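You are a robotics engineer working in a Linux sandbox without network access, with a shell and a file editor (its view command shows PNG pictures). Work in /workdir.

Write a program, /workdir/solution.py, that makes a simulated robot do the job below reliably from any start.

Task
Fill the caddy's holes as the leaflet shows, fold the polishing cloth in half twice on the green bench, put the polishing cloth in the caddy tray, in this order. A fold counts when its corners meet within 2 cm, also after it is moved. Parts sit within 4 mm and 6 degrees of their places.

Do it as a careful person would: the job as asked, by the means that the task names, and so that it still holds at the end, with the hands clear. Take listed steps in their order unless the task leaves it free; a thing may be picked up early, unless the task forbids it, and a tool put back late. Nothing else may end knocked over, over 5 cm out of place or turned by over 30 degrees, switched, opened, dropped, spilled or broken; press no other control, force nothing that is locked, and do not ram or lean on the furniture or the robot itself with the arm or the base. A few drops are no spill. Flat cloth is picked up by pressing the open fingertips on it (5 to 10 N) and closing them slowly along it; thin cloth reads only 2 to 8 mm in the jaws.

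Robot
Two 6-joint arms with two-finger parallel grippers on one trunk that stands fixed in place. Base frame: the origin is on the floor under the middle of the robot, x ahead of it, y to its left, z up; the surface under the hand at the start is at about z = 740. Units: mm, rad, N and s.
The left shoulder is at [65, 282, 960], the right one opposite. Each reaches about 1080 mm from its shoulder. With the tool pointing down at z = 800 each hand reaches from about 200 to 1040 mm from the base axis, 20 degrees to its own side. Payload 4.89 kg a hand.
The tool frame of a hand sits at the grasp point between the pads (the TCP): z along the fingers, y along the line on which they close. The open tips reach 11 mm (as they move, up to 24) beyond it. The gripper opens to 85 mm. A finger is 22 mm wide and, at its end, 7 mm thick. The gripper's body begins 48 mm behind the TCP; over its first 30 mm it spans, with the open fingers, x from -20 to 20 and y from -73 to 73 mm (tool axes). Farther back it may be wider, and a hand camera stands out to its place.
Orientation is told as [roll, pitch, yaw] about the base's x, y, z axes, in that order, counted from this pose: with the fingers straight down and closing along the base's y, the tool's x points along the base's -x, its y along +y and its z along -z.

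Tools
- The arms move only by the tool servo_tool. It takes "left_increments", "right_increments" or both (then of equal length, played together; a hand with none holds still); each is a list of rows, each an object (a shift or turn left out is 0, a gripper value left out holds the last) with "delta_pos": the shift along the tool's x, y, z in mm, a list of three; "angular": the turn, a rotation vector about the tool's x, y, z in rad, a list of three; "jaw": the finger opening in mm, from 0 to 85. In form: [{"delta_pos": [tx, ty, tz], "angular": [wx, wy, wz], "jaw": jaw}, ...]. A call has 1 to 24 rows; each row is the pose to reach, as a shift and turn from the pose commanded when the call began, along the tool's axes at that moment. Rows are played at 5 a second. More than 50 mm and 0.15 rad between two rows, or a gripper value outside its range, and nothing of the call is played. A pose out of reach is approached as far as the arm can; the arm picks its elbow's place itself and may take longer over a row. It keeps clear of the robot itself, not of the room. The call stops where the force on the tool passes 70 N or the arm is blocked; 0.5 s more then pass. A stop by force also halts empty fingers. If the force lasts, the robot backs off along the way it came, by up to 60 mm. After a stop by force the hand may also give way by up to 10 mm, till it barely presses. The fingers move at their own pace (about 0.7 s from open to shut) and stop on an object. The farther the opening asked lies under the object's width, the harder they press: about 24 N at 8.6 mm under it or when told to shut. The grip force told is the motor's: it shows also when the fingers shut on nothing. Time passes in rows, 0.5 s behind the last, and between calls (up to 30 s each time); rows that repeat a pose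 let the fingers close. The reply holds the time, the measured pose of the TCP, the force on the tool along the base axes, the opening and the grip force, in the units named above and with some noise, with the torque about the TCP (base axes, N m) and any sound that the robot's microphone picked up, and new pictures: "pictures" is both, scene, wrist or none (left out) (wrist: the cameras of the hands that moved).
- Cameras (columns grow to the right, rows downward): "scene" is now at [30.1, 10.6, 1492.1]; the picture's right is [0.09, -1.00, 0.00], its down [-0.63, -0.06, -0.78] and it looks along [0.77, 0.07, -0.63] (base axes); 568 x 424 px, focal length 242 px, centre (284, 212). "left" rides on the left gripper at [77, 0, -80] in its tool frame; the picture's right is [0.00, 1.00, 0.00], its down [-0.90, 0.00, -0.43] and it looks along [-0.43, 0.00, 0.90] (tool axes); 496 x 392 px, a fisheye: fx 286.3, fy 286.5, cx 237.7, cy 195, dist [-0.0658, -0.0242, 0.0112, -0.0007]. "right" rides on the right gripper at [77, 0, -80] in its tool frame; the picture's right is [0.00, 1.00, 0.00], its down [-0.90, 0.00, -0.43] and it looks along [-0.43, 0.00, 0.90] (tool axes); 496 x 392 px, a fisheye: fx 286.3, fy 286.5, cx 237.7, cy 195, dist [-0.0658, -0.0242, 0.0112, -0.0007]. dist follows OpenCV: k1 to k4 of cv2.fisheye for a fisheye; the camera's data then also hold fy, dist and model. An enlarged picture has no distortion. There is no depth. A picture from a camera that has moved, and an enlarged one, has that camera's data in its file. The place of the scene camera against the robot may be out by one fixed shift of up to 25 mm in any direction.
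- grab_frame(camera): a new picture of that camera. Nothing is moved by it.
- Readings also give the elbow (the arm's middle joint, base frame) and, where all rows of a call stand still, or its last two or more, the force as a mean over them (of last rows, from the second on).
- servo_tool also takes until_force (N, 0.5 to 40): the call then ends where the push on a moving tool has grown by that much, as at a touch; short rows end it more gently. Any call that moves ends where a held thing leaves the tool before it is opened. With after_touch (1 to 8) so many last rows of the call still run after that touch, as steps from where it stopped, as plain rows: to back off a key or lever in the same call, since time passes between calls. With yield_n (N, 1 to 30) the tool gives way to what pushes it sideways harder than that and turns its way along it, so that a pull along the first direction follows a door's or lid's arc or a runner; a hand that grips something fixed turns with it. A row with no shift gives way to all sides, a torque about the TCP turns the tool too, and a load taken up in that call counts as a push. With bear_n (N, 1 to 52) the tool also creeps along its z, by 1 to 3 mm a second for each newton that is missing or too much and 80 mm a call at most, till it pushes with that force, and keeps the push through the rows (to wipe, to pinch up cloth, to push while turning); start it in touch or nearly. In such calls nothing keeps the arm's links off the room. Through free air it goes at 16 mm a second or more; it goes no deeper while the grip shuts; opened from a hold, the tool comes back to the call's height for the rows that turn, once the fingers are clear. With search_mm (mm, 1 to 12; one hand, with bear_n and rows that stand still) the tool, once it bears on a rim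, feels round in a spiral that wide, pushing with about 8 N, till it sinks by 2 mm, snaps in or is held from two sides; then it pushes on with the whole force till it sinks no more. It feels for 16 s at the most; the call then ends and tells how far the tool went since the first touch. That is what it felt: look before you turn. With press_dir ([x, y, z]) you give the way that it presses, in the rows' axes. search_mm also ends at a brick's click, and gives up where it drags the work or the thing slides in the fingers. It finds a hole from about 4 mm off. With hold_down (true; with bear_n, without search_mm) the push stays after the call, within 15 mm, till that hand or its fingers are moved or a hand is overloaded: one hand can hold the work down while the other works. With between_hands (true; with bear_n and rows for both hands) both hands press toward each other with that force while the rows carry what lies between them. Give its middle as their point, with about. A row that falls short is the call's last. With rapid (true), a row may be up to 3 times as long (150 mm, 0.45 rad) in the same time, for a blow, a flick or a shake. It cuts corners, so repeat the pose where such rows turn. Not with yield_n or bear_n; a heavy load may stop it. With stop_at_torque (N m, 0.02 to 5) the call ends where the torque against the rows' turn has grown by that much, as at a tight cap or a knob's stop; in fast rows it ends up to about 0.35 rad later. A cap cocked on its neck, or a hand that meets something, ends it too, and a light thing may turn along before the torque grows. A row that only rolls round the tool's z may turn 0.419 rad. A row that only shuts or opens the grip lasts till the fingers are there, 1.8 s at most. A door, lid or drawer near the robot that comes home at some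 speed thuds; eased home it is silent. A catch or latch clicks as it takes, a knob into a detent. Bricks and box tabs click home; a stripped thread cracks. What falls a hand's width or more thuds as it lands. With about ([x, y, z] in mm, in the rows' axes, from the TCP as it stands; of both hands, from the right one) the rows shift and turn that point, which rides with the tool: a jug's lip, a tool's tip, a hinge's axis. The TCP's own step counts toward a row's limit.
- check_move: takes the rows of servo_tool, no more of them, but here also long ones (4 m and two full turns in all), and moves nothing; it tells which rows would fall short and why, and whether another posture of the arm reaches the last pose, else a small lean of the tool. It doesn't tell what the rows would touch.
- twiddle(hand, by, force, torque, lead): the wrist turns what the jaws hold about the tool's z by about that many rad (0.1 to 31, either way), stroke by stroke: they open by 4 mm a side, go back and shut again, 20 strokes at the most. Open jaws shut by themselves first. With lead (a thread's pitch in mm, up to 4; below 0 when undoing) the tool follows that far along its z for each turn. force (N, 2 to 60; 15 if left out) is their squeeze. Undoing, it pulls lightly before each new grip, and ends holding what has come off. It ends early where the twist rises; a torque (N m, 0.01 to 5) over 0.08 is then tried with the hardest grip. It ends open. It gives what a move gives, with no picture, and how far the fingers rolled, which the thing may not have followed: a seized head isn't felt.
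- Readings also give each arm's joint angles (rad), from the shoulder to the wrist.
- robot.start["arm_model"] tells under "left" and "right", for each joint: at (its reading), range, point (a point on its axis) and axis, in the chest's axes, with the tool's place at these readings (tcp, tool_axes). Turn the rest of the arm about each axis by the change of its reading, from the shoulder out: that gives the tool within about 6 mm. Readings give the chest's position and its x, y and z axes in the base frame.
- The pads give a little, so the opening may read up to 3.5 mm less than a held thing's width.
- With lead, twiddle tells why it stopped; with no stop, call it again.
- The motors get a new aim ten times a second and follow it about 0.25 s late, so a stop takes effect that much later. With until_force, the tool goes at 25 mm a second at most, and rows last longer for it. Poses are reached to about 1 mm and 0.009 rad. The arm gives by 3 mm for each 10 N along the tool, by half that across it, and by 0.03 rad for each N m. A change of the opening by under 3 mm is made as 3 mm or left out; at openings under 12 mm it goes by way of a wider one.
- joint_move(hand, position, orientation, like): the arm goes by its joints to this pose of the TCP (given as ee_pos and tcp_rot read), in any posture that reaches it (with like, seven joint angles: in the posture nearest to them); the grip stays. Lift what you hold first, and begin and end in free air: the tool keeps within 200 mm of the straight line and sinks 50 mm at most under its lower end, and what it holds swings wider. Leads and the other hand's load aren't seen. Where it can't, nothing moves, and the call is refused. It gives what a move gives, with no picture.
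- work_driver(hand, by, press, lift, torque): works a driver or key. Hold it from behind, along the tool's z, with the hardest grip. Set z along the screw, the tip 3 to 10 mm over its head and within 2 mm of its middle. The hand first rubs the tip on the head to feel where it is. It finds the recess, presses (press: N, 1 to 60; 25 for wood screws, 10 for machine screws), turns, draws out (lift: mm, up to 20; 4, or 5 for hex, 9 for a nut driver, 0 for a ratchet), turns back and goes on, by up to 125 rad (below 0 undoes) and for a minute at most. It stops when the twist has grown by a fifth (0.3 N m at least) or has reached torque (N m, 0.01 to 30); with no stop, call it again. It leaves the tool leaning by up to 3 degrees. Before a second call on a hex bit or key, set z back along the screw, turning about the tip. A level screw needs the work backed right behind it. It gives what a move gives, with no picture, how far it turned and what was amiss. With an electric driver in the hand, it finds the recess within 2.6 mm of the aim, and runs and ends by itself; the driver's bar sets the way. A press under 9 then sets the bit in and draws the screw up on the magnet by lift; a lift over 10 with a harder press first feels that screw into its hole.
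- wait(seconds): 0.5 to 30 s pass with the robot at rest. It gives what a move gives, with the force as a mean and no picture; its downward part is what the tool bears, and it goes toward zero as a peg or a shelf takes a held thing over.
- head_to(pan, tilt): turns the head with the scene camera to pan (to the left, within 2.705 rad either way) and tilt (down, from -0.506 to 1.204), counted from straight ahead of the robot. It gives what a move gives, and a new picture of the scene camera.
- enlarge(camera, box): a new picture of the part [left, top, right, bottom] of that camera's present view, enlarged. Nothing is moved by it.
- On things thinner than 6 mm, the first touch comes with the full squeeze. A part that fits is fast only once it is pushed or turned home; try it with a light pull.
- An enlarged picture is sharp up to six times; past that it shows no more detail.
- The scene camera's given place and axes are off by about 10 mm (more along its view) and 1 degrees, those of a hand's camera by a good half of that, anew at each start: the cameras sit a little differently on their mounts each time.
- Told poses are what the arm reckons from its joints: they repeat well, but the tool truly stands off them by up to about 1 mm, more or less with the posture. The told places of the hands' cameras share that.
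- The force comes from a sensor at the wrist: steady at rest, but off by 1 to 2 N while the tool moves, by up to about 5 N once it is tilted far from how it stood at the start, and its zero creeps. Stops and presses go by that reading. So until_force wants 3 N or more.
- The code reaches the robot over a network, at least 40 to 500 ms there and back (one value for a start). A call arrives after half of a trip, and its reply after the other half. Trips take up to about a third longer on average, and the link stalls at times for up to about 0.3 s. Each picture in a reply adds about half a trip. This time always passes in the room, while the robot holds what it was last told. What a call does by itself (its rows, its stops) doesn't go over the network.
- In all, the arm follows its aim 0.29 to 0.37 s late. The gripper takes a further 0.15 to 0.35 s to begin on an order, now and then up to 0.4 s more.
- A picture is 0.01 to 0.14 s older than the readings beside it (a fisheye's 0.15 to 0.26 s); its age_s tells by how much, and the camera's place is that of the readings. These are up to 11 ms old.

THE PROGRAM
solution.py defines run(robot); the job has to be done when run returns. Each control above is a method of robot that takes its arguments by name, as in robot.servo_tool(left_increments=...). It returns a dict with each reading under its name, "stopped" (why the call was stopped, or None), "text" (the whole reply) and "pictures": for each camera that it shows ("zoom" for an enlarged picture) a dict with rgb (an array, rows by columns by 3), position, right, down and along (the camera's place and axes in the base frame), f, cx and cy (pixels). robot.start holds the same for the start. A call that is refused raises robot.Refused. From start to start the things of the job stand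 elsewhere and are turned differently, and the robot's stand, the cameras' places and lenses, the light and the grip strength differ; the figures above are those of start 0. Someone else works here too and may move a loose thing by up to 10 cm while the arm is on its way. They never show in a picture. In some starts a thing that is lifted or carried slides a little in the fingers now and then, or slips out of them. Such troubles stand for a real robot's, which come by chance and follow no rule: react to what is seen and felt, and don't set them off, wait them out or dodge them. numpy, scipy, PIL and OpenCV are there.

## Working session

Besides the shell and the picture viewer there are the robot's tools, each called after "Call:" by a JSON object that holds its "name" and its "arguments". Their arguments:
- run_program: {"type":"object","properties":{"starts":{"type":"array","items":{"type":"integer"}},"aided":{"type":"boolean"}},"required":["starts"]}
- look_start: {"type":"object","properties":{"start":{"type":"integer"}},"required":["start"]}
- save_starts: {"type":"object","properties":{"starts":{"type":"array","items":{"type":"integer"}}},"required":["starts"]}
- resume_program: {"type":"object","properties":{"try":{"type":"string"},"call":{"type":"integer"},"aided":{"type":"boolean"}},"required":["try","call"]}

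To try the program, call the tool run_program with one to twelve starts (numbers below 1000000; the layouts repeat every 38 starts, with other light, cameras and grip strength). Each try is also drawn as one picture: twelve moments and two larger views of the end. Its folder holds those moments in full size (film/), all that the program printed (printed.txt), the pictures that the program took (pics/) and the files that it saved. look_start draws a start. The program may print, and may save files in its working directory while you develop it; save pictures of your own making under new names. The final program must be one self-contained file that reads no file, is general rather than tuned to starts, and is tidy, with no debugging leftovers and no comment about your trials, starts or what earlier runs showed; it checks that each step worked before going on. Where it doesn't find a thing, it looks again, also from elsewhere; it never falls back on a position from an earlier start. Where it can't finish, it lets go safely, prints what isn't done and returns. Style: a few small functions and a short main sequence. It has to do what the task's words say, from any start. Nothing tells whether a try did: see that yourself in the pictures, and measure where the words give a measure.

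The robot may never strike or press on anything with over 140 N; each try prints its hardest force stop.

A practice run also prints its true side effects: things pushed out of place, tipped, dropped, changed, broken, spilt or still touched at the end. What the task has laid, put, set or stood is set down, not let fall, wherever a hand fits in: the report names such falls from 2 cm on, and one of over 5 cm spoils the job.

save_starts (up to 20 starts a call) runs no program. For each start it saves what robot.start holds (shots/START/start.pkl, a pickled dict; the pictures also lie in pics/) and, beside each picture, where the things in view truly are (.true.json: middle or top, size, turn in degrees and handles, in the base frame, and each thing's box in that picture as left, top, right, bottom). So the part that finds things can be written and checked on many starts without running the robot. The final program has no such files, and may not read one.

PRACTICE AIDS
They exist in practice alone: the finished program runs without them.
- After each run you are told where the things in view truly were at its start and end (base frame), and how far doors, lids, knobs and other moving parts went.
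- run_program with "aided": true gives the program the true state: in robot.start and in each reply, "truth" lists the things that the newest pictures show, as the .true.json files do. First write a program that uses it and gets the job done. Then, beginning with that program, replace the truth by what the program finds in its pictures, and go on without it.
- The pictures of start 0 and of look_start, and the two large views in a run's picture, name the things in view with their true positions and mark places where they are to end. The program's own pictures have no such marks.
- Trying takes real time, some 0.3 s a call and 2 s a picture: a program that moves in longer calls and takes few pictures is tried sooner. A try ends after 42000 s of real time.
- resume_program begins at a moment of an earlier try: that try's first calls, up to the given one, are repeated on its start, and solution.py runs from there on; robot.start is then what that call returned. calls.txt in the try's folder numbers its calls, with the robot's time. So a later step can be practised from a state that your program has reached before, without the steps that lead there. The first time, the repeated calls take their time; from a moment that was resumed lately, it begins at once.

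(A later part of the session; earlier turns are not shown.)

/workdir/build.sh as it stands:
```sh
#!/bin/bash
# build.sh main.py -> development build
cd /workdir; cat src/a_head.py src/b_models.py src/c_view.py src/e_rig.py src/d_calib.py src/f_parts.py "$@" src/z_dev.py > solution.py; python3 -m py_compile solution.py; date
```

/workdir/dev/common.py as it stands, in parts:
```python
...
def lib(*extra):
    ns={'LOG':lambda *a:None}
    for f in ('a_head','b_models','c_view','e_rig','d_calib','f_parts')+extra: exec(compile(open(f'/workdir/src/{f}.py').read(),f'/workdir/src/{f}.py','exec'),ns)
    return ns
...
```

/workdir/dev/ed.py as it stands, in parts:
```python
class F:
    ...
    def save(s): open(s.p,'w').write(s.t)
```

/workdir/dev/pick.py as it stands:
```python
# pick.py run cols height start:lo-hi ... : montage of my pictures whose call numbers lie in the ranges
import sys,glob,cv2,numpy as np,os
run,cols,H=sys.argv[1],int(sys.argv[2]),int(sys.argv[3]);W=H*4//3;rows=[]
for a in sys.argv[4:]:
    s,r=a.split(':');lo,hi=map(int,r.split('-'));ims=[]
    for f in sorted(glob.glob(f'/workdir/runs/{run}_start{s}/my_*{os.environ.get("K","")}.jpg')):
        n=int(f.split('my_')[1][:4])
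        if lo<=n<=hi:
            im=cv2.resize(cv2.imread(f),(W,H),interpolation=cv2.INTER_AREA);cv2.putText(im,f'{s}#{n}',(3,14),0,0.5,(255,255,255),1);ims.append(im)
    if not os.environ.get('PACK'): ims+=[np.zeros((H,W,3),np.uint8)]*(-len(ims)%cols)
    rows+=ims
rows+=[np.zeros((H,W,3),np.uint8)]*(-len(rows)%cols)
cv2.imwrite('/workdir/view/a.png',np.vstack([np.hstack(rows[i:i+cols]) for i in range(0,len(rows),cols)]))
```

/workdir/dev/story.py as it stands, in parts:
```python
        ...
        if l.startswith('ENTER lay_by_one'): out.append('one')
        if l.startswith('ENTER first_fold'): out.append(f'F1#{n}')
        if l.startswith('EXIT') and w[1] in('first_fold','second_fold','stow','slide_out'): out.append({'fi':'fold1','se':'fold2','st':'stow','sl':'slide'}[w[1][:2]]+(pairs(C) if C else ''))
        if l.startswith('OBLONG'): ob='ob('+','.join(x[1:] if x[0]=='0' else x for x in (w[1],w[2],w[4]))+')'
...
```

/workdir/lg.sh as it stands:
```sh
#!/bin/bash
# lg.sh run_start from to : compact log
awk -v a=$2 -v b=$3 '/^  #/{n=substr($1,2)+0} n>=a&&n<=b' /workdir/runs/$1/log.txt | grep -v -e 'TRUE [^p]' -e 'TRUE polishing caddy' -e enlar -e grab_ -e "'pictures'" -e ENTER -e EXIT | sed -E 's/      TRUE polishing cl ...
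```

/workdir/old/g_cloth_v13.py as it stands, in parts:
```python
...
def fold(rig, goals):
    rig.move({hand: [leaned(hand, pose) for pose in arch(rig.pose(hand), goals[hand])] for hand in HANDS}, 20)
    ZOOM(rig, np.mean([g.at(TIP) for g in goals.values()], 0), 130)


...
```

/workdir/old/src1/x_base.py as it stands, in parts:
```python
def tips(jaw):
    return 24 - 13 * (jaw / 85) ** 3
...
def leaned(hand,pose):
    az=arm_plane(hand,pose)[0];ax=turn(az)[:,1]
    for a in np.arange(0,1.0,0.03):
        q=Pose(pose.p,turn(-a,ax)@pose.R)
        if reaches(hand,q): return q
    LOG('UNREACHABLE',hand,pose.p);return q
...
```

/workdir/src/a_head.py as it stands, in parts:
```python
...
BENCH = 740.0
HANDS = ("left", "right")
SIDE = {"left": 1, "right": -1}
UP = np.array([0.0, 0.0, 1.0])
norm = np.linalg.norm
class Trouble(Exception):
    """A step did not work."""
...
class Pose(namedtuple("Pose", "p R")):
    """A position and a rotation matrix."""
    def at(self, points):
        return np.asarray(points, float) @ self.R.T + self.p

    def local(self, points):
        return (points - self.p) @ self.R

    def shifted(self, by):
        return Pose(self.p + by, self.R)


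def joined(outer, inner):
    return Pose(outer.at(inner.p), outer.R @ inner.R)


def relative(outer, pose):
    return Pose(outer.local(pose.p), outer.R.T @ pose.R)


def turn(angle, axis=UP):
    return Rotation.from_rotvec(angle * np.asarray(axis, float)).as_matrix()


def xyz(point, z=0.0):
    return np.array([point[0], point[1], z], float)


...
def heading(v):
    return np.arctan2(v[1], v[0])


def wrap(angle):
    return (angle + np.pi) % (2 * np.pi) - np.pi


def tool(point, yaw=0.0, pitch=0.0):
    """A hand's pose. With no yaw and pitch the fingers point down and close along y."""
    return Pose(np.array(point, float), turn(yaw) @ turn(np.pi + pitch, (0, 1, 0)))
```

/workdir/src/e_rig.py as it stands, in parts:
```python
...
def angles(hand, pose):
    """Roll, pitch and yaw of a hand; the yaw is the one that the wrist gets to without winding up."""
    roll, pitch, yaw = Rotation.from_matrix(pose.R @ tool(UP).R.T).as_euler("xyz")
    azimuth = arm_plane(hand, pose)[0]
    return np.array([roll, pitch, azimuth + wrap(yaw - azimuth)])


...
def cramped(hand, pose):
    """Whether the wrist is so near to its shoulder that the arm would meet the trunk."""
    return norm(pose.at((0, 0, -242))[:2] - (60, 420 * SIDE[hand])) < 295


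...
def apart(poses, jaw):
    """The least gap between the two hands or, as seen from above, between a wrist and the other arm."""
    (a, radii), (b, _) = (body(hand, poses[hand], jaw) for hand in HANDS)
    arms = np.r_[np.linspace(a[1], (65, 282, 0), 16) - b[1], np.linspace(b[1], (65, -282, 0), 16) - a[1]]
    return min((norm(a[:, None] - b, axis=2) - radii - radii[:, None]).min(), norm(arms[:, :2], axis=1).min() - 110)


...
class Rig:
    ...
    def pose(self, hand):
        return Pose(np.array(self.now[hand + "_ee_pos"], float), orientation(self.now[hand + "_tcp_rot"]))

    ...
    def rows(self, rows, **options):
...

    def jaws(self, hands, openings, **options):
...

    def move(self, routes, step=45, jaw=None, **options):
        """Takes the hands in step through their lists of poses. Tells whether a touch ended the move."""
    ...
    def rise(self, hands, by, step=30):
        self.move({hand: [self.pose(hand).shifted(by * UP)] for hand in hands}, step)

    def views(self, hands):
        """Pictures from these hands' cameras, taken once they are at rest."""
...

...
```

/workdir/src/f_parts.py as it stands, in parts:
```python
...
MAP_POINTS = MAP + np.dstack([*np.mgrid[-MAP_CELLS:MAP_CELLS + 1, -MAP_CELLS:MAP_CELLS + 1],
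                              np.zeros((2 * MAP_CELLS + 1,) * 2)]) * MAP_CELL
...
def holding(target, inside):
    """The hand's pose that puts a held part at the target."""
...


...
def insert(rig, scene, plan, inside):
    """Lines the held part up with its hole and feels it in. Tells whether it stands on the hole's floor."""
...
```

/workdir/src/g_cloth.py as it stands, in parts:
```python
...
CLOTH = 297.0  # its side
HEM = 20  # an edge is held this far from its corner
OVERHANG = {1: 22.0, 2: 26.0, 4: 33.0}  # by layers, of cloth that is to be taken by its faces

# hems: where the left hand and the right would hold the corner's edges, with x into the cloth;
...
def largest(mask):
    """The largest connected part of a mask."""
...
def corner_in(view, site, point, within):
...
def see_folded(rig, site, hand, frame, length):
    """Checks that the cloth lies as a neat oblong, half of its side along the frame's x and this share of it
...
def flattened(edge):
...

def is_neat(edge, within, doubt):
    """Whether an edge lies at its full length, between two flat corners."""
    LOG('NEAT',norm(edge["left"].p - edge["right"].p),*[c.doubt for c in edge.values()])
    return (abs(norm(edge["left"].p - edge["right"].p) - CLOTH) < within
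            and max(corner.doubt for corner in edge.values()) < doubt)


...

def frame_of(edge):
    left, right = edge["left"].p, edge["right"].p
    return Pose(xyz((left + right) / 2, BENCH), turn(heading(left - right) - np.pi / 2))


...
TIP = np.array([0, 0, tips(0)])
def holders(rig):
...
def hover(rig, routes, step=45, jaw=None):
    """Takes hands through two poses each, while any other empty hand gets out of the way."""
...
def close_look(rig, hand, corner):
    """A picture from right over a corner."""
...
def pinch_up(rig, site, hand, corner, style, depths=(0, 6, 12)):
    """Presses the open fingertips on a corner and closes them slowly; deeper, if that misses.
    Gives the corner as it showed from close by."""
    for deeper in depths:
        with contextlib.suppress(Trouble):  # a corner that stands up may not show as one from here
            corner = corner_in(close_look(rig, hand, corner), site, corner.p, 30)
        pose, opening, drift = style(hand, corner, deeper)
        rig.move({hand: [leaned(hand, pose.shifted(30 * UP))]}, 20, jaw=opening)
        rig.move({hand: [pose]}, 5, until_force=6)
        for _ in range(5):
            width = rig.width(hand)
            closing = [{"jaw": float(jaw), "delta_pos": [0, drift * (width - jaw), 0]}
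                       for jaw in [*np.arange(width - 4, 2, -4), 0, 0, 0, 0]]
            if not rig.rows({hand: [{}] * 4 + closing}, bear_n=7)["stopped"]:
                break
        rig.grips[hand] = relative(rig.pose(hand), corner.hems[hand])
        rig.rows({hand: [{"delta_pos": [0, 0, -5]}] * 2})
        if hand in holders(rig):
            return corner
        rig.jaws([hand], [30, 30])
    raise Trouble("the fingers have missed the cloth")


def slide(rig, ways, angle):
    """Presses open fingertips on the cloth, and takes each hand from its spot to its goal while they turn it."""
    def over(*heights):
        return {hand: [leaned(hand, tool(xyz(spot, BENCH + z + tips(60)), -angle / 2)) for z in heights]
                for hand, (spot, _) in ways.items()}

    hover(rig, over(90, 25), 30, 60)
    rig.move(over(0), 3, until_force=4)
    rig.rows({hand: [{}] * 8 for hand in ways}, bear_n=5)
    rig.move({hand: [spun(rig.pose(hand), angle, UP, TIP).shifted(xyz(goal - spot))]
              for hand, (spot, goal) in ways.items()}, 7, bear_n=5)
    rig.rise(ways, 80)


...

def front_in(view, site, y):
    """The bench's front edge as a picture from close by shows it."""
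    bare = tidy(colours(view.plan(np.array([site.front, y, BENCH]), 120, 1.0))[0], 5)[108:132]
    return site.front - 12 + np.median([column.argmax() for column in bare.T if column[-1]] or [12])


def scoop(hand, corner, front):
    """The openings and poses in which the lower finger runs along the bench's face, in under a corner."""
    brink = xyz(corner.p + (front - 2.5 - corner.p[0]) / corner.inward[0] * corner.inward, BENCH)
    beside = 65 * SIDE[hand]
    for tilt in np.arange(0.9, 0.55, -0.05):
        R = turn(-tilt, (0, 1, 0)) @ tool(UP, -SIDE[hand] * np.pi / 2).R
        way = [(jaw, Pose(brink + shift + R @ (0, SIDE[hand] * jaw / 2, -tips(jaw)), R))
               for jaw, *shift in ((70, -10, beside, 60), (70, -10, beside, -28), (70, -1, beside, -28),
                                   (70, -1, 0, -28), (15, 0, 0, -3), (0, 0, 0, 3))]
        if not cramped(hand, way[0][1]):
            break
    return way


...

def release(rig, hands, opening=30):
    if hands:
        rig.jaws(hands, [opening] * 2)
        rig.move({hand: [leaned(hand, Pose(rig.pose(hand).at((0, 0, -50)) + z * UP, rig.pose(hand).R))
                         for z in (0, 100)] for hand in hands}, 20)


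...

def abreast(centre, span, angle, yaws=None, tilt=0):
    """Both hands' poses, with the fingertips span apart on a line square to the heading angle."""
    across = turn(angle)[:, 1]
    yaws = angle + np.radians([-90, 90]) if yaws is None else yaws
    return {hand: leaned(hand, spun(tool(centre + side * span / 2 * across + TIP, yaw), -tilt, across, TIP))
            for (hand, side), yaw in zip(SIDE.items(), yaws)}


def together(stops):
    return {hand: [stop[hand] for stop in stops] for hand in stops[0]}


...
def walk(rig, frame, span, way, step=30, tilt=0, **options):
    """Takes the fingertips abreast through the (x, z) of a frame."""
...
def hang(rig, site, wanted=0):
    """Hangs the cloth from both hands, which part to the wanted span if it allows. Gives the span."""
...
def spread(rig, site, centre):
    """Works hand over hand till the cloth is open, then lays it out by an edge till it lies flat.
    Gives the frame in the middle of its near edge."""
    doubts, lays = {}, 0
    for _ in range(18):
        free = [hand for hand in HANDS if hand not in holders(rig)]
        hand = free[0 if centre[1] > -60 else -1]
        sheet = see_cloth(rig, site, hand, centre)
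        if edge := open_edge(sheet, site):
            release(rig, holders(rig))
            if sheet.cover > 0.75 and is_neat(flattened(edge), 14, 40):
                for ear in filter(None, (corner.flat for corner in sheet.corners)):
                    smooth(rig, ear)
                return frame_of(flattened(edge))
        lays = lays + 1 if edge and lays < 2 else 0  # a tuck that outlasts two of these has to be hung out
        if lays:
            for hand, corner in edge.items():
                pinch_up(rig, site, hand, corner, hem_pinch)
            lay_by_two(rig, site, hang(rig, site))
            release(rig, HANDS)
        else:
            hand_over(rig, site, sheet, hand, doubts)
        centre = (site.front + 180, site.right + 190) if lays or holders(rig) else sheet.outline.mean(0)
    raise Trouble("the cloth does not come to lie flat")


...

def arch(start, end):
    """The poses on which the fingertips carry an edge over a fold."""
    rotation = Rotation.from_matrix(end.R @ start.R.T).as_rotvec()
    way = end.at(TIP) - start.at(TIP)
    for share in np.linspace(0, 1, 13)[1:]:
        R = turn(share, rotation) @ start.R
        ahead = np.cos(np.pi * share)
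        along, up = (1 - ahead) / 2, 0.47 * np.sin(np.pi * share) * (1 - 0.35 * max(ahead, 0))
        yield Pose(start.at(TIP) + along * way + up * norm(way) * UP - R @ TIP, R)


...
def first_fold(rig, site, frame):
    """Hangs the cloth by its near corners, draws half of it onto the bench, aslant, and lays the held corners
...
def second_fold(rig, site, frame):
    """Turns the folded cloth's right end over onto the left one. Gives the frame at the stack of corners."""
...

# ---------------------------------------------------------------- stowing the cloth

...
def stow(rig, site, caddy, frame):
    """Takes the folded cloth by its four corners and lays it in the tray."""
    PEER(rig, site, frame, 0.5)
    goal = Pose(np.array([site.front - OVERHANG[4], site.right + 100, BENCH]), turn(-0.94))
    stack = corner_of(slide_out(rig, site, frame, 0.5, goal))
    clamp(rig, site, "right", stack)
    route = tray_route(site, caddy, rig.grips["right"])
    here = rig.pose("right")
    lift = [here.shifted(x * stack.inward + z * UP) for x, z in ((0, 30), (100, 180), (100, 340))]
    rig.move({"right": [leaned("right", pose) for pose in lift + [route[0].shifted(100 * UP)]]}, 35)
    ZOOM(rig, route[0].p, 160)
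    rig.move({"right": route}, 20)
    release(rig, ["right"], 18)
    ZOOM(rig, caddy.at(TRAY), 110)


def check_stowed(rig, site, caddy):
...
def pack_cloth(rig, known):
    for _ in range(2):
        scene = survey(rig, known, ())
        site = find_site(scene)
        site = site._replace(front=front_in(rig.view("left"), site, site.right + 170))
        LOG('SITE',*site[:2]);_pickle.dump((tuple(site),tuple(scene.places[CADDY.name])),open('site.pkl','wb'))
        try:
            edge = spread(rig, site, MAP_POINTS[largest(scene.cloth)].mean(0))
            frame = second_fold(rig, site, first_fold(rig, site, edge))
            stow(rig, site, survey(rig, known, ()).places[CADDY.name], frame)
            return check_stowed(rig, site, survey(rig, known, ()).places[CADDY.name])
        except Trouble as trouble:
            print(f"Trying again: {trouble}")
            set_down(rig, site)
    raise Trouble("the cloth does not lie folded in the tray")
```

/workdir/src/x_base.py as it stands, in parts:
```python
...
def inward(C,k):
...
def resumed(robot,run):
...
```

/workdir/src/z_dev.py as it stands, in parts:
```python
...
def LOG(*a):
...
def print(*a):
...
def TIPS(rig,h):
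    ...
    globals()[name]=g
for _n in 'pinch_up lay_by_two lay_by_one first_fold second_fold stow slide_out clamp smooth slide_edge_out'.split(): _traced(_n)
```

View /workdir/view/a.png

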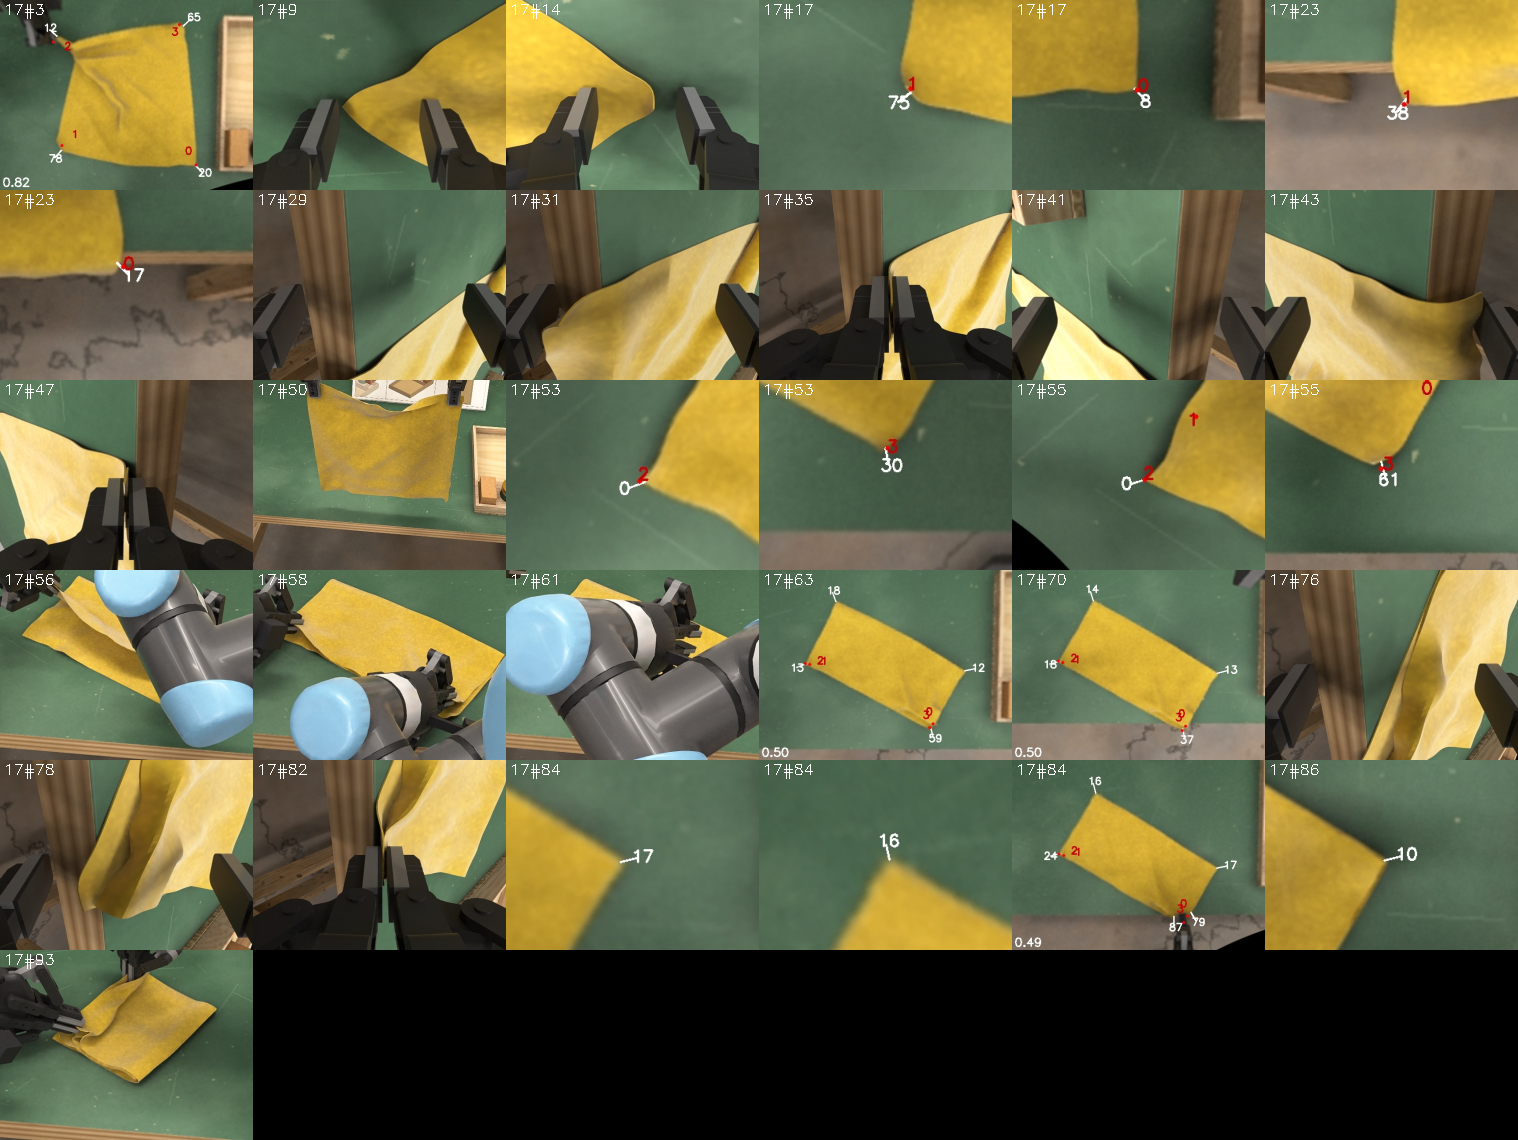

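```bash
cd /workdir && ./lg.sh 074_start17 75 96 | cut -c1-330 | grep -v '^  File\|^    ' | head -44; PACK=1 K='[zt]' python3 dev/pick.py 074 3 380 17:77-100
```

```text
  #75 L2 [584 80 749] [ 52   0 -90] w70 
  #77 L9 [583 15 750] [ 51   0 -90] w70 
  #79 L3 [563 15 757] [ 52   0 -90] w14 
   T 576,3,743 | 702,259,753 | 705,268,741 | 567,11,754
  #80 L1 [557 14 759] [ 52   0 -90] w2.4 
   T 575,2,747 | 701,257,752 | 703,267,741 | 562,10,757
  #81 L3 [557 14 759] [ 52   0 -90] w2.4 
  #83 R14 [650 78 1167] [ 0 -3 30] w60 
   T 575,2,747 | 700,257,752 | 703,267,741 | 562,10,757
SHEET 0.49 (828,192) d16 (674,-58) d17 (704,265) d24 (582,-4) d79 (574,30) d87
OBLONG 0.51 1.01 0.49 0.95 150 299
CLOSE [677 -63] (674,-58) d17 off[115. 131.]
CLOSE [830 193] (828,192) d16 off[144. 146.]
  #85 R12 [663 -14 849] a103 w60 
CLOSE [673 -57] (671,-55) d10 off[111. 126.]
  #87 R7 [656 -40 797] a151 w30 
  #88 R7 [656 -40 766] a150 F[0.1 -0.2 0.4] w30 {'until_force': 6}
   T 575,2,747 | 700,257,752 | 703,267,741 | 562,10,757
  #89 R14 [663 -27 765] a151 F[-1.7 -2.0 7.1] w1.6 {'bear_n': 7}
   T 575,2,747 | 700,256,753 | 702,266,741 | 562,10,757
  #90 R2 [663 -27 768] a151 w1.6 
   T 575,2,747 | 700,256,753 | 702,266,741 | 562,10,757
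  #91 L24 [648 152 890] [ -8 -30 -22] w2.4 R24 [744 99 890] a149 w1.6 
   T 667,142,877 | 700,256,752 | 702,266,741 | 655,149,889
  #92 L18 [703 249 773] [-52   0  28] w2.0 R18 [794 183 781] [-10   5 147] w1.6 
   T 722,239,760 | 699,256,752 | 702,266,741 | 712,250,771
   T 722,239,760 | 699,256,752 | 702,266,741 | 712,249,771
  #94 R2 [793 184 782] [-10   5 147] w19 
   T 721,240,760 | 699,256,751 | 702,266,741 | 711,251,771
  #95 R16 [789 196 915] [-17   5 146] w49  stops so far: 1,the hardest at 73 N stopped in row 16 (right hand): the force on the tool passed its limit at 73 N (the reading
   T 820,205,749 | 702,250,753 | 701,260,741 | 721,241,786
CRASH Traceback (most recent call last):
<run_path>.Trouble: stopped in row 16 (right hand): the force on the tool passed its limit at 73 N (the readings are from after the stop); the commanded pose is now the m
```

View /workdir/view/a.png

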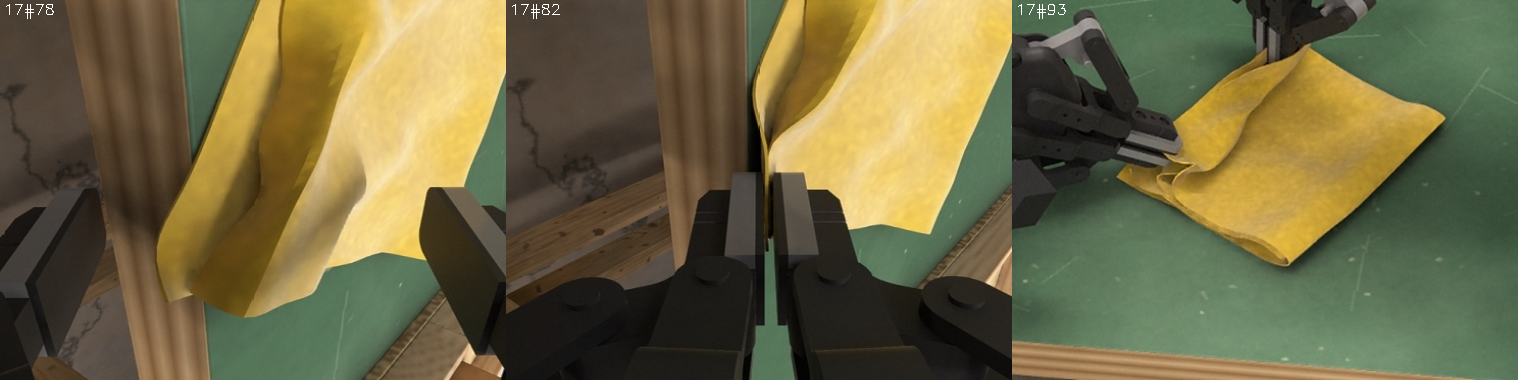

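```bash
cd /workdir && cp src/g_cloth.py old/g_cloth_074.py && python3 - <<'E'
import sys;sys.path.insert(0,'dev');from ed import F
f=F('g_cloth.py')
f.rep('''OVERHANG = {1: 22.0, 2: 26.0, 4: 33.0}  # by layers, of cloth that is to be taken by its faces
''','''OVERHANG = 14.0  # so far an edge juts out over the bench's without drooping
SPLAY = 0.12  # of two hands side by side, to keep their wrists apart
''')
f.span('def is_neat(','def frame_of(','''def chord(edge):
    return norm(edge["left"].p - edge["right"].p)


def is_neat(edge, width, within, doubt):
    """Whether an edge lies at its full width, between two flat corners."""
    LOG('NEAT',chord(edge),*[c.doubt for c in edge.values()])
    return abs(chord(edge) - width) < within and max(corner.doubt for corner in edge.values()) < doubt


def edge_in(views, site, frame, width, within):
    """The two corners, by hand, of the flat edge that lies along the frame's y."""
    edge = flattened({hand: corner_in(view, site, frame.at((0, SIDE[hand] * width / 2, 0)), within)
                      for hand, view in zip(HANDS, views)})
    LOG('FREE',*[frame.local(c.p) for c in edge.values()])
    if not is_neat(edge, width, 22, 60):
        raise Trouble("the cloth's edge does not lie flat")
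    return edge


''')
f.span('def slide(','def front_in(','''def slide(rig, frame, goal, spot):
    """Presses open fingertips on this spot of the cloth's frame, and turns and slides the frame to the goal."""
    angle = wrap(heading(goal.R[:, 0] @ frame.R))
    high, low, down = (leaned("left", tool(xyz(frame.at(spot), BENCH + z + tips(60)), -angle / 2)) for z in (90, 25, 0))
    hover(rig, {"left": [high, low]}, 30, 60)
    rig.move({"left": [down]}, 3, until_force=4)
    rig.rows({"left": [{}] * 8}, bear_n=5)
    there = joined(goal, relative(frame, rig.pose("left")))
    rig.move({"left": [there.shifted((frame.p - goal.p) * UP)]}, 7, bear_n=5)
    rig.rise(["left"], 80)


def see_edge(rig, site, frame, width):
    """The edge that lies along the frame's y, and the bench's front, from close by."""
    hover(rig, {"left": [tool(frame.at((0, 0, 60 + width / 3)) + TIP + (40, 0, 0), 0, 0.2)] * 2}, jaw=85)
    view = rig.view("left")
    return edge_in([view] * 2, site, frame, width, 30), front_in(view, site, frame.p[1] + width / 2)


def slide_edge_out(rig, site, frame, width):
    """Turns and slides the cloth till the edge along the frame's y juts out over the bench's. Gives that edge."""
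    goal = Pose(np.array([site.front + 30, site.right + 185, BENCH]), np.eye(3))
    if norm(frame.p - goal.p) > 80 or frame.R[0, 0] < 0.995:
        slide(rig, frame, goal, (CLOTH - 0.5 * width - 75, 0, 0))
        frame = goal
    edge, front = see_edge(rig, site, frame, width)
    frame = frame_of(edge)
    goal = Pose(np.r_[front - OVERHANG, frame.p[1:]], np.eye(3))
    slide(rig, frame, goal, (60, 0, 0))
    edge, front = see_edge(rig, site, goal, width)
    LOG('JUT',front,*[front-c.p[0] for c in edge.values()])
    if min(front - corner.p[0] for corner in edge.values()) < 8:
        raise Trouble("the cloth does not slide to the bench's edge")
    return edge, front


def slide_out(rig, site, frame, length, goal):
    """Turns and slides the folded cloth till its frame is at the goal. Gives that frame."""
    for _ in range(4):
        sheet, frame = see_folded(rig, site, "left", frame, length)
        if (np.abs([*(goal.p - frame.p)[:2], heading(goal.R[:, 0] @ frame.R)]) < (5, 20, 0.15)).all():
            return frame
        slide(rig, frame, goal, frame.local(sheet.outline.mean(0)))
        frame = goal
    raise Trouble("the cloth does not slide to the bench's edge")


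''')
f.span('def scoop(','def release(','''def slanted(hand, tip, angle, tilt):
    """A hand's pose with the fingers closing along the heading angle, and tilted to point that way."""
    R = turn(angle) @ turn(-tilt, (0, 1, 0)) @ tool(UP, -SIDE[hand] * np.pi / 2, -SPLAY).R
    return Pose(tip - R @ TIP, R)


def scoop(hand, brink):
    """The openings and poses in which the lower finger runs along the bench's face, in under a corner."""
    beside = 65 * SIDE[hand]
    for tilt in np.arange(0.9, 0.55, -0.05):
        R = slanted(hand, brink, 0, tilt).R
        way = [(jaw, Pose(brink + shift + R @ (0, SIDE[hand] * jaw / 2, -tips(jaw)), R))
               for jaw, *shift in ((70, -12, beside, 130), (70, -12, beside, -28), (70, -4, beside, -28),
                                   (70, -4, 0, -28), (15, -3, 0, -3), (0, -2, 0, 3))]
        if not cramped(hand, way[0][1]):
            break
    return way


def clamp(rig, corners, brinks):
    """Takes corners, or stacks of them, by their faces at these points of the bench's edge."""
    for k, stop in enumerate(zip(*(scoop(hand, brinks[hand]) for hand in corners))):
        rig.move({hand: [pose] for hand, (_, pose) in zip(corners, stop)}, 8 if k > 1 else 35, jaw=stop[0][0])
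        if k == 3: [TIPS(rig, hand) for hand in corners]
    rig.jaws(corners, [0] * 3)
    [TIPS(rig, hand) for hand in corners]
    for hand, corner in corners.items():
        if hand not in holders(rig):
            raise Trouble("the fingers have missed the cloth")
        rig.grips[hand] = relative(rig.pose(hand), corner)


''')
f.span('def abreast(','def together(','''def abreast(centre, span, angle, yaws=None, tilt=0):
    """Both hands' poses, with the fingertips span apart on a line square to the heading angle."""
    across = turn(angle)[:, 1] * span / 2
    headings = [angle] * 2 if yaws is None else yaws + np.radians([90, -90])
    return {hand: leaned(hand, slanted(hand, centre + side * across, own, tilt))
            for (hand, side), own in zip(SIDE.items(), headings)}


''')
f.span('def arch(','# ---------------------------------------------------------------- stowing','''def fold(rig, site, frame, width):
    """Hangs the cloth by the corners of the edge along the frame's y, draws half of it onto the bench, aslant,
    and lays the held corners on the free ones. Gives the frame between them."""
    edge, front = slide_edge_out(rig, site, frame, width)
    clamp(rig, {hand: Pose(corner.p, frame_of(edge).R) for hand, corner in edge.items()},
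          {hand: np.array([front, corner.p[1] - 13 * SIDE[hand], BENCH]) for hand, corner in edge.items()})
    span = hang(rig, site) + 3
    frame = Pose(np.array([site.front + 105, site.right + 60 + width / 2, BENCH]), turn(-np.pi / 6))
    walk(rig, frame, span, ((-235, CLOTH + 20), (-235, 215), (105, 215), (170, 165), (120, 155)), 25)
    frame = frame_of(edge_in(rig.views(HANDS), site, frame, width, 60))
    walk(rig, frame, span, [(82, 103), (50, 57)], 15, tilt=0.6)
    free = edge_in(rig.views(HANDS), site, frame, width, 25)
    frame, half = frame_of(free), (chord(edge) + chord(free)) / 4
    rig.move({hand: [leaned(hand, holding(Pose(frame.at((x, side * half, z)), frame.R), rig.grips[hand]))
                     for x, z in ((14, 33), (2, 16))] for hand, side in SIDE.items()}, 10)
    [TIPS(rig, hand) for hand in HANDS]
    release(rig, HANDS, 12)
    return frame


def fold_twice(rig, site, frame):
    """Gives the frame at the stack of all four corners."""
    frame = fold(rig, site, frame, CLOTH)
    frame = see_folded(rig, site, "left", Pose(frame.at((0, -CLOTH / 2, 0)), frame.R), 1)[1]
    frame = fold(rig, site, Pose(frame.at((CLOTH / 4, 0, -2)), frame.R @ turn(np.pi / 2)), CLOTH / 2)
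    return Pose(frame.at((0, CLOTH / 4, 0)), frame.R @ turn(-np.pi / 2))


''')
f.rep('site.front - OVERHANG[4],','site.front - 33,').rep('''    clamp(rig, site, "right", stack)
''','''    front = front_in(close_look(rig, "right", stack), site, stack.p[1])
    clamp(rig, {"right": Pose(stack.p, turn(heading(stack.inward)))},
          {"right": xyz(stack.p + (front - stack.p[0]) / stack.inward[0] * stack.inward, BENCH)})
''').rep('''            edge = spread(rig, site, MAP_POINTS[largest(scene.cloth)].mean(0))
            frame = second_fold(rig, site, first_fold(rig, site, edge))
''','''            frame = fold_twice(rig, site, spread(rig, site, MAP_POINTS[largest(scene.cloth)].mean(0)))
''').rep('''        rig.grips[hand] = relative(rig.pose(hand), corner.hems[hand])
''','')
f.save()
F('z_dev.py').rep("first_fold second_fold","fold").save()
E
sed -i "s/if l.startswith('ENTER first_fold'): out.append(f'F1#{n}')/if l.startswith('ENTER fold'): out.append(f'F#{n}')/; s/('first_fold','second_fold','stow','slide_out')/('fold','stow','slide_out')/; s/{'fi':'fold1',/{'fo':'fold',/" dev/story.py
cat > src/x7.py <<'E'
def run(robot):
    rig,site,caddy=resumed(robot,'070_start17')
    frame=spread(rig,site,(site.front+180,site.right+190))
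    edge,front=see_edge(rig,site,frame,CLOTH);frame=frame_of(edge)
    goal=Pose(np.r_[front-10,frame.p[1:]],np.eye(3))
    slide(rig,frame,goal,(90,0,0))
    rig.rise(['left'],-70);rig.rows({'left':[{}]*8},bear_n=5)
    for k in range(7):
        LOG('DROOP',10+2*k,front,own()[:2].ravel())
        rig.move({'left':[rig.pose('left').shifted((-2,0,0))]*4},bear_n=5)
    rig.move({'left':[rig.pose('left').shifted((54,0,0))]},7,bear_n=5);rig.rise(['left'],80)
    frame=fold_twice(rig,site,goal.shifted((40,0,0)))
    stow(rig,site,caddy,frame)
    check_stowed(rig,site,caddy)
E
./build.sh src/g_cloth.py src/x_base.py src/x7.py
python3 - <<'E'
import sys;sys.path.insert(0,'/workdir/dev')
from common import *
NS=lib('g_cloth');globals().update(NS)
for t in (0,0.9):
    P=abreast(np.array([600,100,800.]),122,-0.52,tilt=t);print([p.at((0,0,-242)) for p in P.values()],[p.at((77,0,-80)) for p in P.values()],apart(P,70))
for f,r in ((528,136),(528,-60),(628,-65)):
  for w in (297,148):
    print([(np.degrees(angles(h,scoop(h,np.array([f,r+185+SIDE[h]*(w/2-13),740]))[-1][1])).round()) for h in HANDS])
E
```

```text
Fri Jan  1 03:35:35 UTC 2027
[array([ 646.13,  180.57, 1064.09]), array([ 553.87,   19.43, 1064.09])] [array([674.48, 230.08, 894.03]), array([525.52, -30.08, 894.03])] 65.29067412705987
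[array([466.61, 283.36, 964.16]), array([374.35, 122.22, 964.16])] [array([610.56, 266.68, 858.45]), array([461.6 ,   6.52, 858.45])] 51.31346825349215
[array([ 52.,  -4., -95.]), array([-52.,  -4.,  95.])]
[array([ 46.,  -5., -95.]), array([-52.,  -4.,  95.])]
[array([ 46.,  -5., -95.]), array([-52.,  -4.,  95.])]
[array([ 52.,  -4., -95.]), array([-52.,  -4.,  95.])]
[array([ 52.,  -4., -95.]), array([-52.,  -4.,  95.])]
[array([ 52.,  -4., -95.]), array([-52.,  -4.,  95.])]
```

Call:
{"name": "resume_program", "arguments": {"try": "070_start17", "call": 227, "aided": true}}

```text
start 17: the program ran to its end; ended at 523 s after 5 calls; force stops 0; side effects: none; picture: runs/075_start17/film.png
truly, at the start (base frame, mm): polishing caddy middle [784.0, -255.0, 754.0], turned 89.0 degrees; shellac bottle middle [850.0, -33.0, 798.0], turned -73.0 degrees; oil dropper middle [979.0, 49.0, 791.0], turned 31.0 degrees; beeswax jar middle [792.0, 148.0, 767.0], turned -33.0 degrees; cork block middle [908.0, 193.0, 762.0], turned -3.0 degrees; polishing cloth middle [689.0, 327.0, 761.0], its own corners [[635.0, 410.0, 741.0], [724.0, 376.0, 741.0], [654.0, 218.0, 741.0], [708.0, 222.0, 769.0]], 19% lying open; green bench top [928.0, 80.0, 740.0], turned -90.0 degrees; caddy tray top [822.0, -256.0, 746.0], turned 89.0 degrees
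truly, at the end (base frame, mm): polishing caddy middle [784.0, -255.0, 754.0], turned 89.0 degrees; shellac bottle middle [674.0, -331.0, 804.0], turned -79.0 degrees; oil dropper middle [675.0, -283.0, 797.0], turned 74.0 degrees; beeswax jar middle [674.0, -227.0, 773.0], turned -64.0 degrees; cork block middle [677.0, -170.0, 768.0], turned -91.0 degrees; polishing cloth middle [794.0, 46.0, 743.0], its own corners [[648.0, -101.0, 741.0], [688.0, 175.0, 753.0], [929.0, 191.0, 747.0], [937.0, -69.0, 741.0]], 83% lying open; green bench top [928.0, 80.0, 740.0], turned -90.0 degrees; caddy tray top [823.0, -256.0, 746.0], turned 89.0 degrees; leaflet middle [1155.0, 10.0, 873.0], turned -93.0 degrees
CRASH 
TypeError: is_neat() missing 1 required positional argument: 'doubt'

real 21
```

```bash
cd /workdir && grep -E 'DROOP|JUT|FREE|OBLONG|Trouble' runs/075_start17/log.txt; python3 dev/story.py 075; PACK=1 K='[sztp]' python3 dev/pick.py 075 6 190 17:30-200
```

```text
17: s.82 [#5 CRASH Traceback (most recent call last):]Traceback (most recent call last):
  File "/workdir/dev/pick.py", line 13, in <module>
    cv2.imwrite('/workdir/view/a.png',np.vstack([np.hstack(rows[i:i+cols]) for i in range(0,len(rows),cols)]))
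                                      ~~~~~~~~~^^^^^^^^^^^^^^^^^^^^^^^^^^^^^^^^^^^^^^^^^^^^^^^^^^^^^^^^^^^^^^
    return _nx.concatenate(arrs, 0, dtype=dtype, casting=casting)
           ~~~~~~~~~~~~~~~^^^^^^^^^^^^^^^^^^^^^^^^^^^^^^^^^^^^^^^
ValueError: need at least one array to concatenate
```

View /workdir/view/a.png

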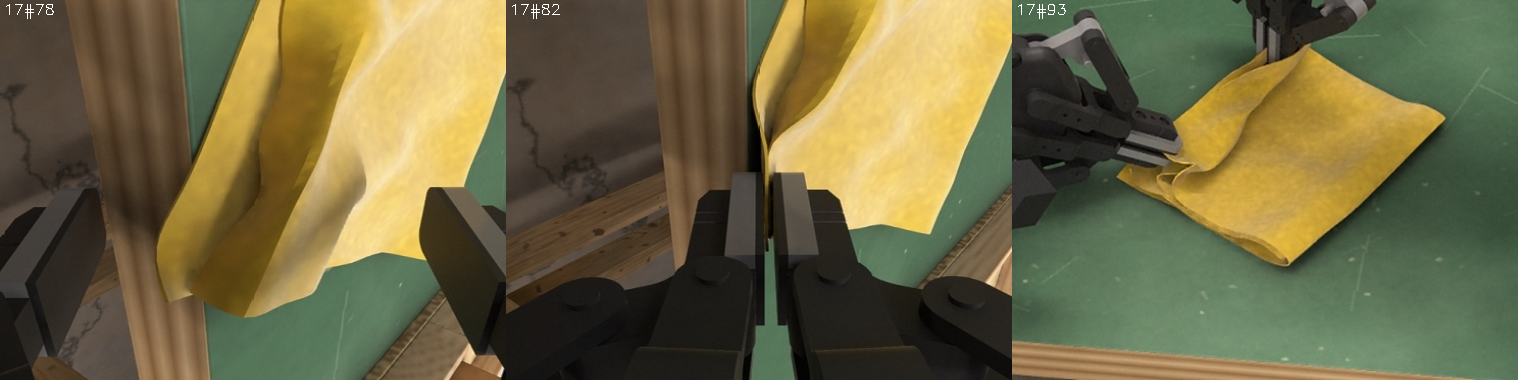

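```bash
cd /workdir && sed -i 's/is_neat(flattened(edge), 14, 40)/is_neat(flattened(edge), CLOTH, 14, 40)/' src/g_cloth.py && grep -n 'is_neat(\|clamp(\|slide(' src/g_cloth.py && ./build.sh src/g_cloth.py src/x_base.py src/x7.py && (python3 -m pyflakes solution.py 2>/dev/null | head)
```

```text
140:def is_neat(edge, width, within, doubt):
151:    if not is_neat(edge, width, 22, 60):
237:def slide(rig, frame, goal, spot):
260:        slide(rig, frame, goal, (CLOTH - 0.5 * width - 75, 0, 0))
265:    slide(rig, frame, goal, (60, 0, 0))
279:        slide(rig, frame, goal, frame.local(sheet.outline.mean(0)))
309:def clamp(rig, corners, brinks):
481:            if sheet.cover > 0.75 and is_neat(flattened(edge), CLOTH, 14, 40):
503:    clamp(rig, {hand: Pose(corner.p, frame_of(edge).R) for hand, corner in edge.items()},
550:    clamp(rig, {"right": Pose(stack.p, turn(heading(stack.inward)))},
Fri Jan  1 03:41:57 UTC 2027
```

Call:
{"name": "resume_program", "arguments": {"try": "070_start17", "call": 227, "aided": true}}

```text
start 17: the program ran to its end; ended at 595 s after 42 calls; force stops 0; side effects: none; picture: runs/076_start17/film.png
truly, at the start (base frame, mm): polishing caddy middle [784.0, -255.0, 754.0], turned 89.0 degrees; shellac bottle middle [850.0, -33.0, 798.0], turned -73.0 degrees; oil dropper middle [979.0, 49.0, 791.0], turned 31.0 degrees; beeswax jar middle [792.0, 148.0, 767.0], turned -33.0 degrees; cork block middle [908.0, 193.0, 762.0], turned -3.0 degrees; polishing cloth middle [689.0, 327.0, 761.0], its own corners [[635.0, 410.0, 741.0], [724.0, 376.0, 741.0], [654.0, 218.0, 741.0], [708.0, 222.0, 769.0]], 19% lying open; green bench top [928.0, 80.0, 740.0], turned -90.0 degrees; caddy tray top [822.0, -256.0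, 746.0], turned 89.0 degrees
truly, at the end (base frame, mm): polishing caddy middle [784.0, -255.0, 754.0], turned 89.0 degrees; shellac bottle middle [674.0, -331.0, 804.0], turned -79.0 degrees; oil dropper middle [675.0, -283.0, 797.0], turned 74.0 degrees; beeswax jar middle [674.0, -227.0, 773.0], turned -64.0 degrees; cork block middle [677.0, -170.0, 768.0], turned -91.0 degrees; polishing cloth middle [704.0, 57.0, 742.0], its own corners [[569.0, -100.0, 738.0], [578.0, 185.0, 753.0], [825.0, 218.0, 741.0], [860.0, -56.0, 741.0]], 85% lying open; green bench top [928.0, 80.0, 740.0], turned -90.0 degrees; caddy tray top [823.0, -256.0, 746.0], turned 89.0 degrees
CRASH ge")
<run_path>.Trouble: the cloth does not slide to the bench's edge

real 126
```

```bash
cd /workdir && grep -E 'DROOP|JUT|FREE|OBLONG|Trouble' runs/076_start17/log.txt; python3 dev/story.py 076; PACK=1 K='[sztp]' python3 dev/pick.py 076 6 190 17:30-200
```

```text
FREE [ -0.3 142.3   2. ] [   2.4 -145.4    2. ]
DROOP 10 578.0 [ 566. -100.  735.  584.  182.  754.]
DROOP 12 578.0 [ 566. -100.  735.  584.  182.  754.]
DROOP 14 578.0 [ 566. -101.  732.  583.  182.  754.]
DROOP 16 578.0 [ 568. -101.  729.  580.  183.  753.]
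DROOP 18 578.0 [ 567. -102.  727.  577.  183.  752.]
DROOP 20 578.0 [ 567. -102.  725.  575.  183.  752.]
DROOP 22 578.0 [ 567. -102.  723.  573.  182.  752.]
FREE [ -1.9 142.6   2. ] [ -13.5 -138.6    2. ]
FREE [ 11.2 144.6   2. ] [   7.  -144.5    2. ]
JUT 579.0 3.81 8.0
    raise Trouble("the cloth does not slide to the bench's edge")
<run_path>.Trouble: the cloth does not slide to the bench's edge
17: s.82 n(290,0,20) n(288,0,17) F#33 n(281,0,11) n(289,0,4) [#42 CRASH Traceback (most recent call last):]Traceback (most recent call last):
  File "/workdir/dev/pick.py", line 13, in <module>
    cv2.imwrite('/workdir/view/a.png',np.vstack([np.hstack(rows[i:i+cols]) for i in range(0,len(rows),cols)]))
                                      ~~~~~~~~~^^^^^^^^^^^^^^^^^^^^^^^^^^^^^^^^^^^^^^^^^^^^^^^^^^^^^^^^^^^^^^
    return _nx.concatenate(arrs, 0, dtype=dtype, casting=casting)
           ~~~~~~~~~~~~~~~^^^^^^^^^^^^^^^^^^^^^^^^^^^^^^^^^^^^^^^
ValueError: need at least one array to concatenate
```

```bash
cd /workdir && ./lg.sh 076_start17 15 42 | cut -c1-150 | grep -v '^  File\|^    ' | head -70; PACK=1 K='[c]' python3 dev/pick.py 076 6 190 17:0-200; ls runs/076_start17/pics | tail -4
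```

```text
  #15 L4 [689 174 854] [ 3  0 33] w36 
   T 651,-102,741 | 683,180,754 | 929,192,748 | 942,-76,741
  #16 L7 [704 44 922] [ 0 12  0] w85 R7 [540 -520 1119] a0 w85 
CLOSE [679 192] (683,184) d63 off[  4. 246.]
CLOSE [ 647 -102] (651,-100) d17 off[  2. 282.]
FREE [ -0.3 142   2. ] [   2.4 -145    2. ]
NEAT 287 0 17
  #18 L6 [754 35 784] a-3 w60 R6 [540 -520 1119] a0 w60 
  #19 L9 [754 34 759] a-3 F[-0.9 -0.1 1.5] w60 {'until_force': 4}
   T 651,-102,741 | 683,180,754 | 929,192,747 | 942,-76,741
  #20 L8 [754 34 759] a-3 F[-1.5 0.1 4.9] w60 {'bear_n': 5}
  #21 L14 [658 43 759] a3 F[0.8 -1.0 5.1] w60 {'bear_n': 5}
   T 567,-100,736 | 585,182,754 | 835,201,743 | 857,-64,741
  #22 L3 [658 43 837] a3 w60 
   T 566,-100,735 | 584,182,754 | 832,205,745 | 857,-64,741
  #23 L3 [658 42 767] a3 w60 
  #24 L8 [658 43 759] a3 F[-0.2 -0.1 1.8] w60 {'bear_n': 5}
DROOP 10 578 [ 566. -100.  735.  584.  182.  754.]
  #25 L4 [656 43 759] a3 F[0.8 0.0 4.4] w60 {'bear_n': 5}
DROOP 12 578 [ 566. -100.  735.  584.  182.  754.]
  #26 L4 [654 43 759] a3 F[-1.2 0.6 6.5] w60 {'bear_n': 5}
   T 566,-101,732 | 583,182,754 | 830,205,745 | 855,-64,741
DROOP 14 578 [ 566. -101.  732.  583.  182.  754.]
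  #27 L4 [652 43 759] a3 F[0.7 -0.7 6.2] w60 {'bear_n': 5}
   T 568,-101,729 | 580,183,753 | 829,205,745 | 854,-64,741
DROOP 16 578 [ 568. -101.  729.  580.  183.  753.]
  #28 L4 [650 43 759] a3 F[-0.2 -1.5 6.5] w60 {'bear_n': 5}
   T 567,-102,727 | 577,183,752 | 826,204,745 | 851,-64,741
DROOP 18 578 [ 567. -102.  727.  577.  183.  752.]
  #29 L4 [648 42 759] a3 F[0.6 0.1 4.5] w60 {'bear_n': 5}
   T 567,-102,725 | 575,183,752 | 825,204,745 | 849,-65,741
DROOP 20 578 [ 567. -102.  725.  575.  183.  752.]
  #30 L4 [646 43 759] a3 F[0.8 -0.8 4.2] w60 {'bear_n': 5}
   T 567,-102,723 | 573,182,752 | 822,204,745 | 847,-65,741
DROOP 22 578 [ 567. -102.  723.  573.  182.  752.]
  #31 L4 [644 43 759] a3 F[1.1 0.3 6.7] w60 {'bear_n': 5}
   T 568,-101,720 | 571,183,751 | 821,204,745 | 845,-66,741
  #32 L8 [697 43 759] a3 F[-1.8 -0.1 5.5] w60 {'bear_n': 5}
   T 595,-94,741 | 611,181,753 | 848,223,744 | 881,-56,741
  #33 L3 [698 43 837] a3 w60 
   T 595,-96,741 | 611,182,753 | 849,223,744 | 881,-56,741
  #34 L4 [648 43 923] [ 0 12  0] w85 R4 [539 -519 1120] a0 w85 
CLOSE [608. 192.] (609,185) d62 off[  3. 243.]
CLOSE [ 608. -105.] (594,-95) d11 off[  1. 278.]
FREE [ -1.9 142   2. ] [ -13 -138    2. ]
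NEAT 281 0 11
  #36 L6 [660 43 783] a-1 w60 R6 [540 -520 1119] a0 w60 
  #37 L9 [660 43 759] a-1 F[-0.5 -0.3 0.9] w60 {'until_force': 4}
  #38 L8 [660 43 759] a-1 F[-1.3 0.0 5.1] w60 {'bear_n': 5}
  #39 L6 [624 45 759] a1 F[0.7 -0.6 4.2] w60 {'bear_n': 5}
   T 569,-100,738 | 578,185,753 | 826,218,741 | 860,-56,741
  #40 L3 [624 46 837] a1 w60 
   T 569,-100,738 | 578,185,753 | 825,218,741 | 860,-56,741
  #41 L3 [603 45 923] [ 0 11  0] w85 R3 [540 -519 1119] a0 w85 
CLOSE [564. 194.] (578,187) d69 off[  2. 249.]
CLOSE [ 564. -103.] (571,-99) d4 off[  2. 284.]
FREE [ 11 144   2. ] [   7.  -144    2. ]
NEAT 289 0 4.44
JUT 579 3.81 8.0
CRASH Traceback (most recent call last):
<run_path>.Trouble: the cloth does not slide to the bench's edge

307_left.json
307_left.png
314_left.json
314_left.png
```

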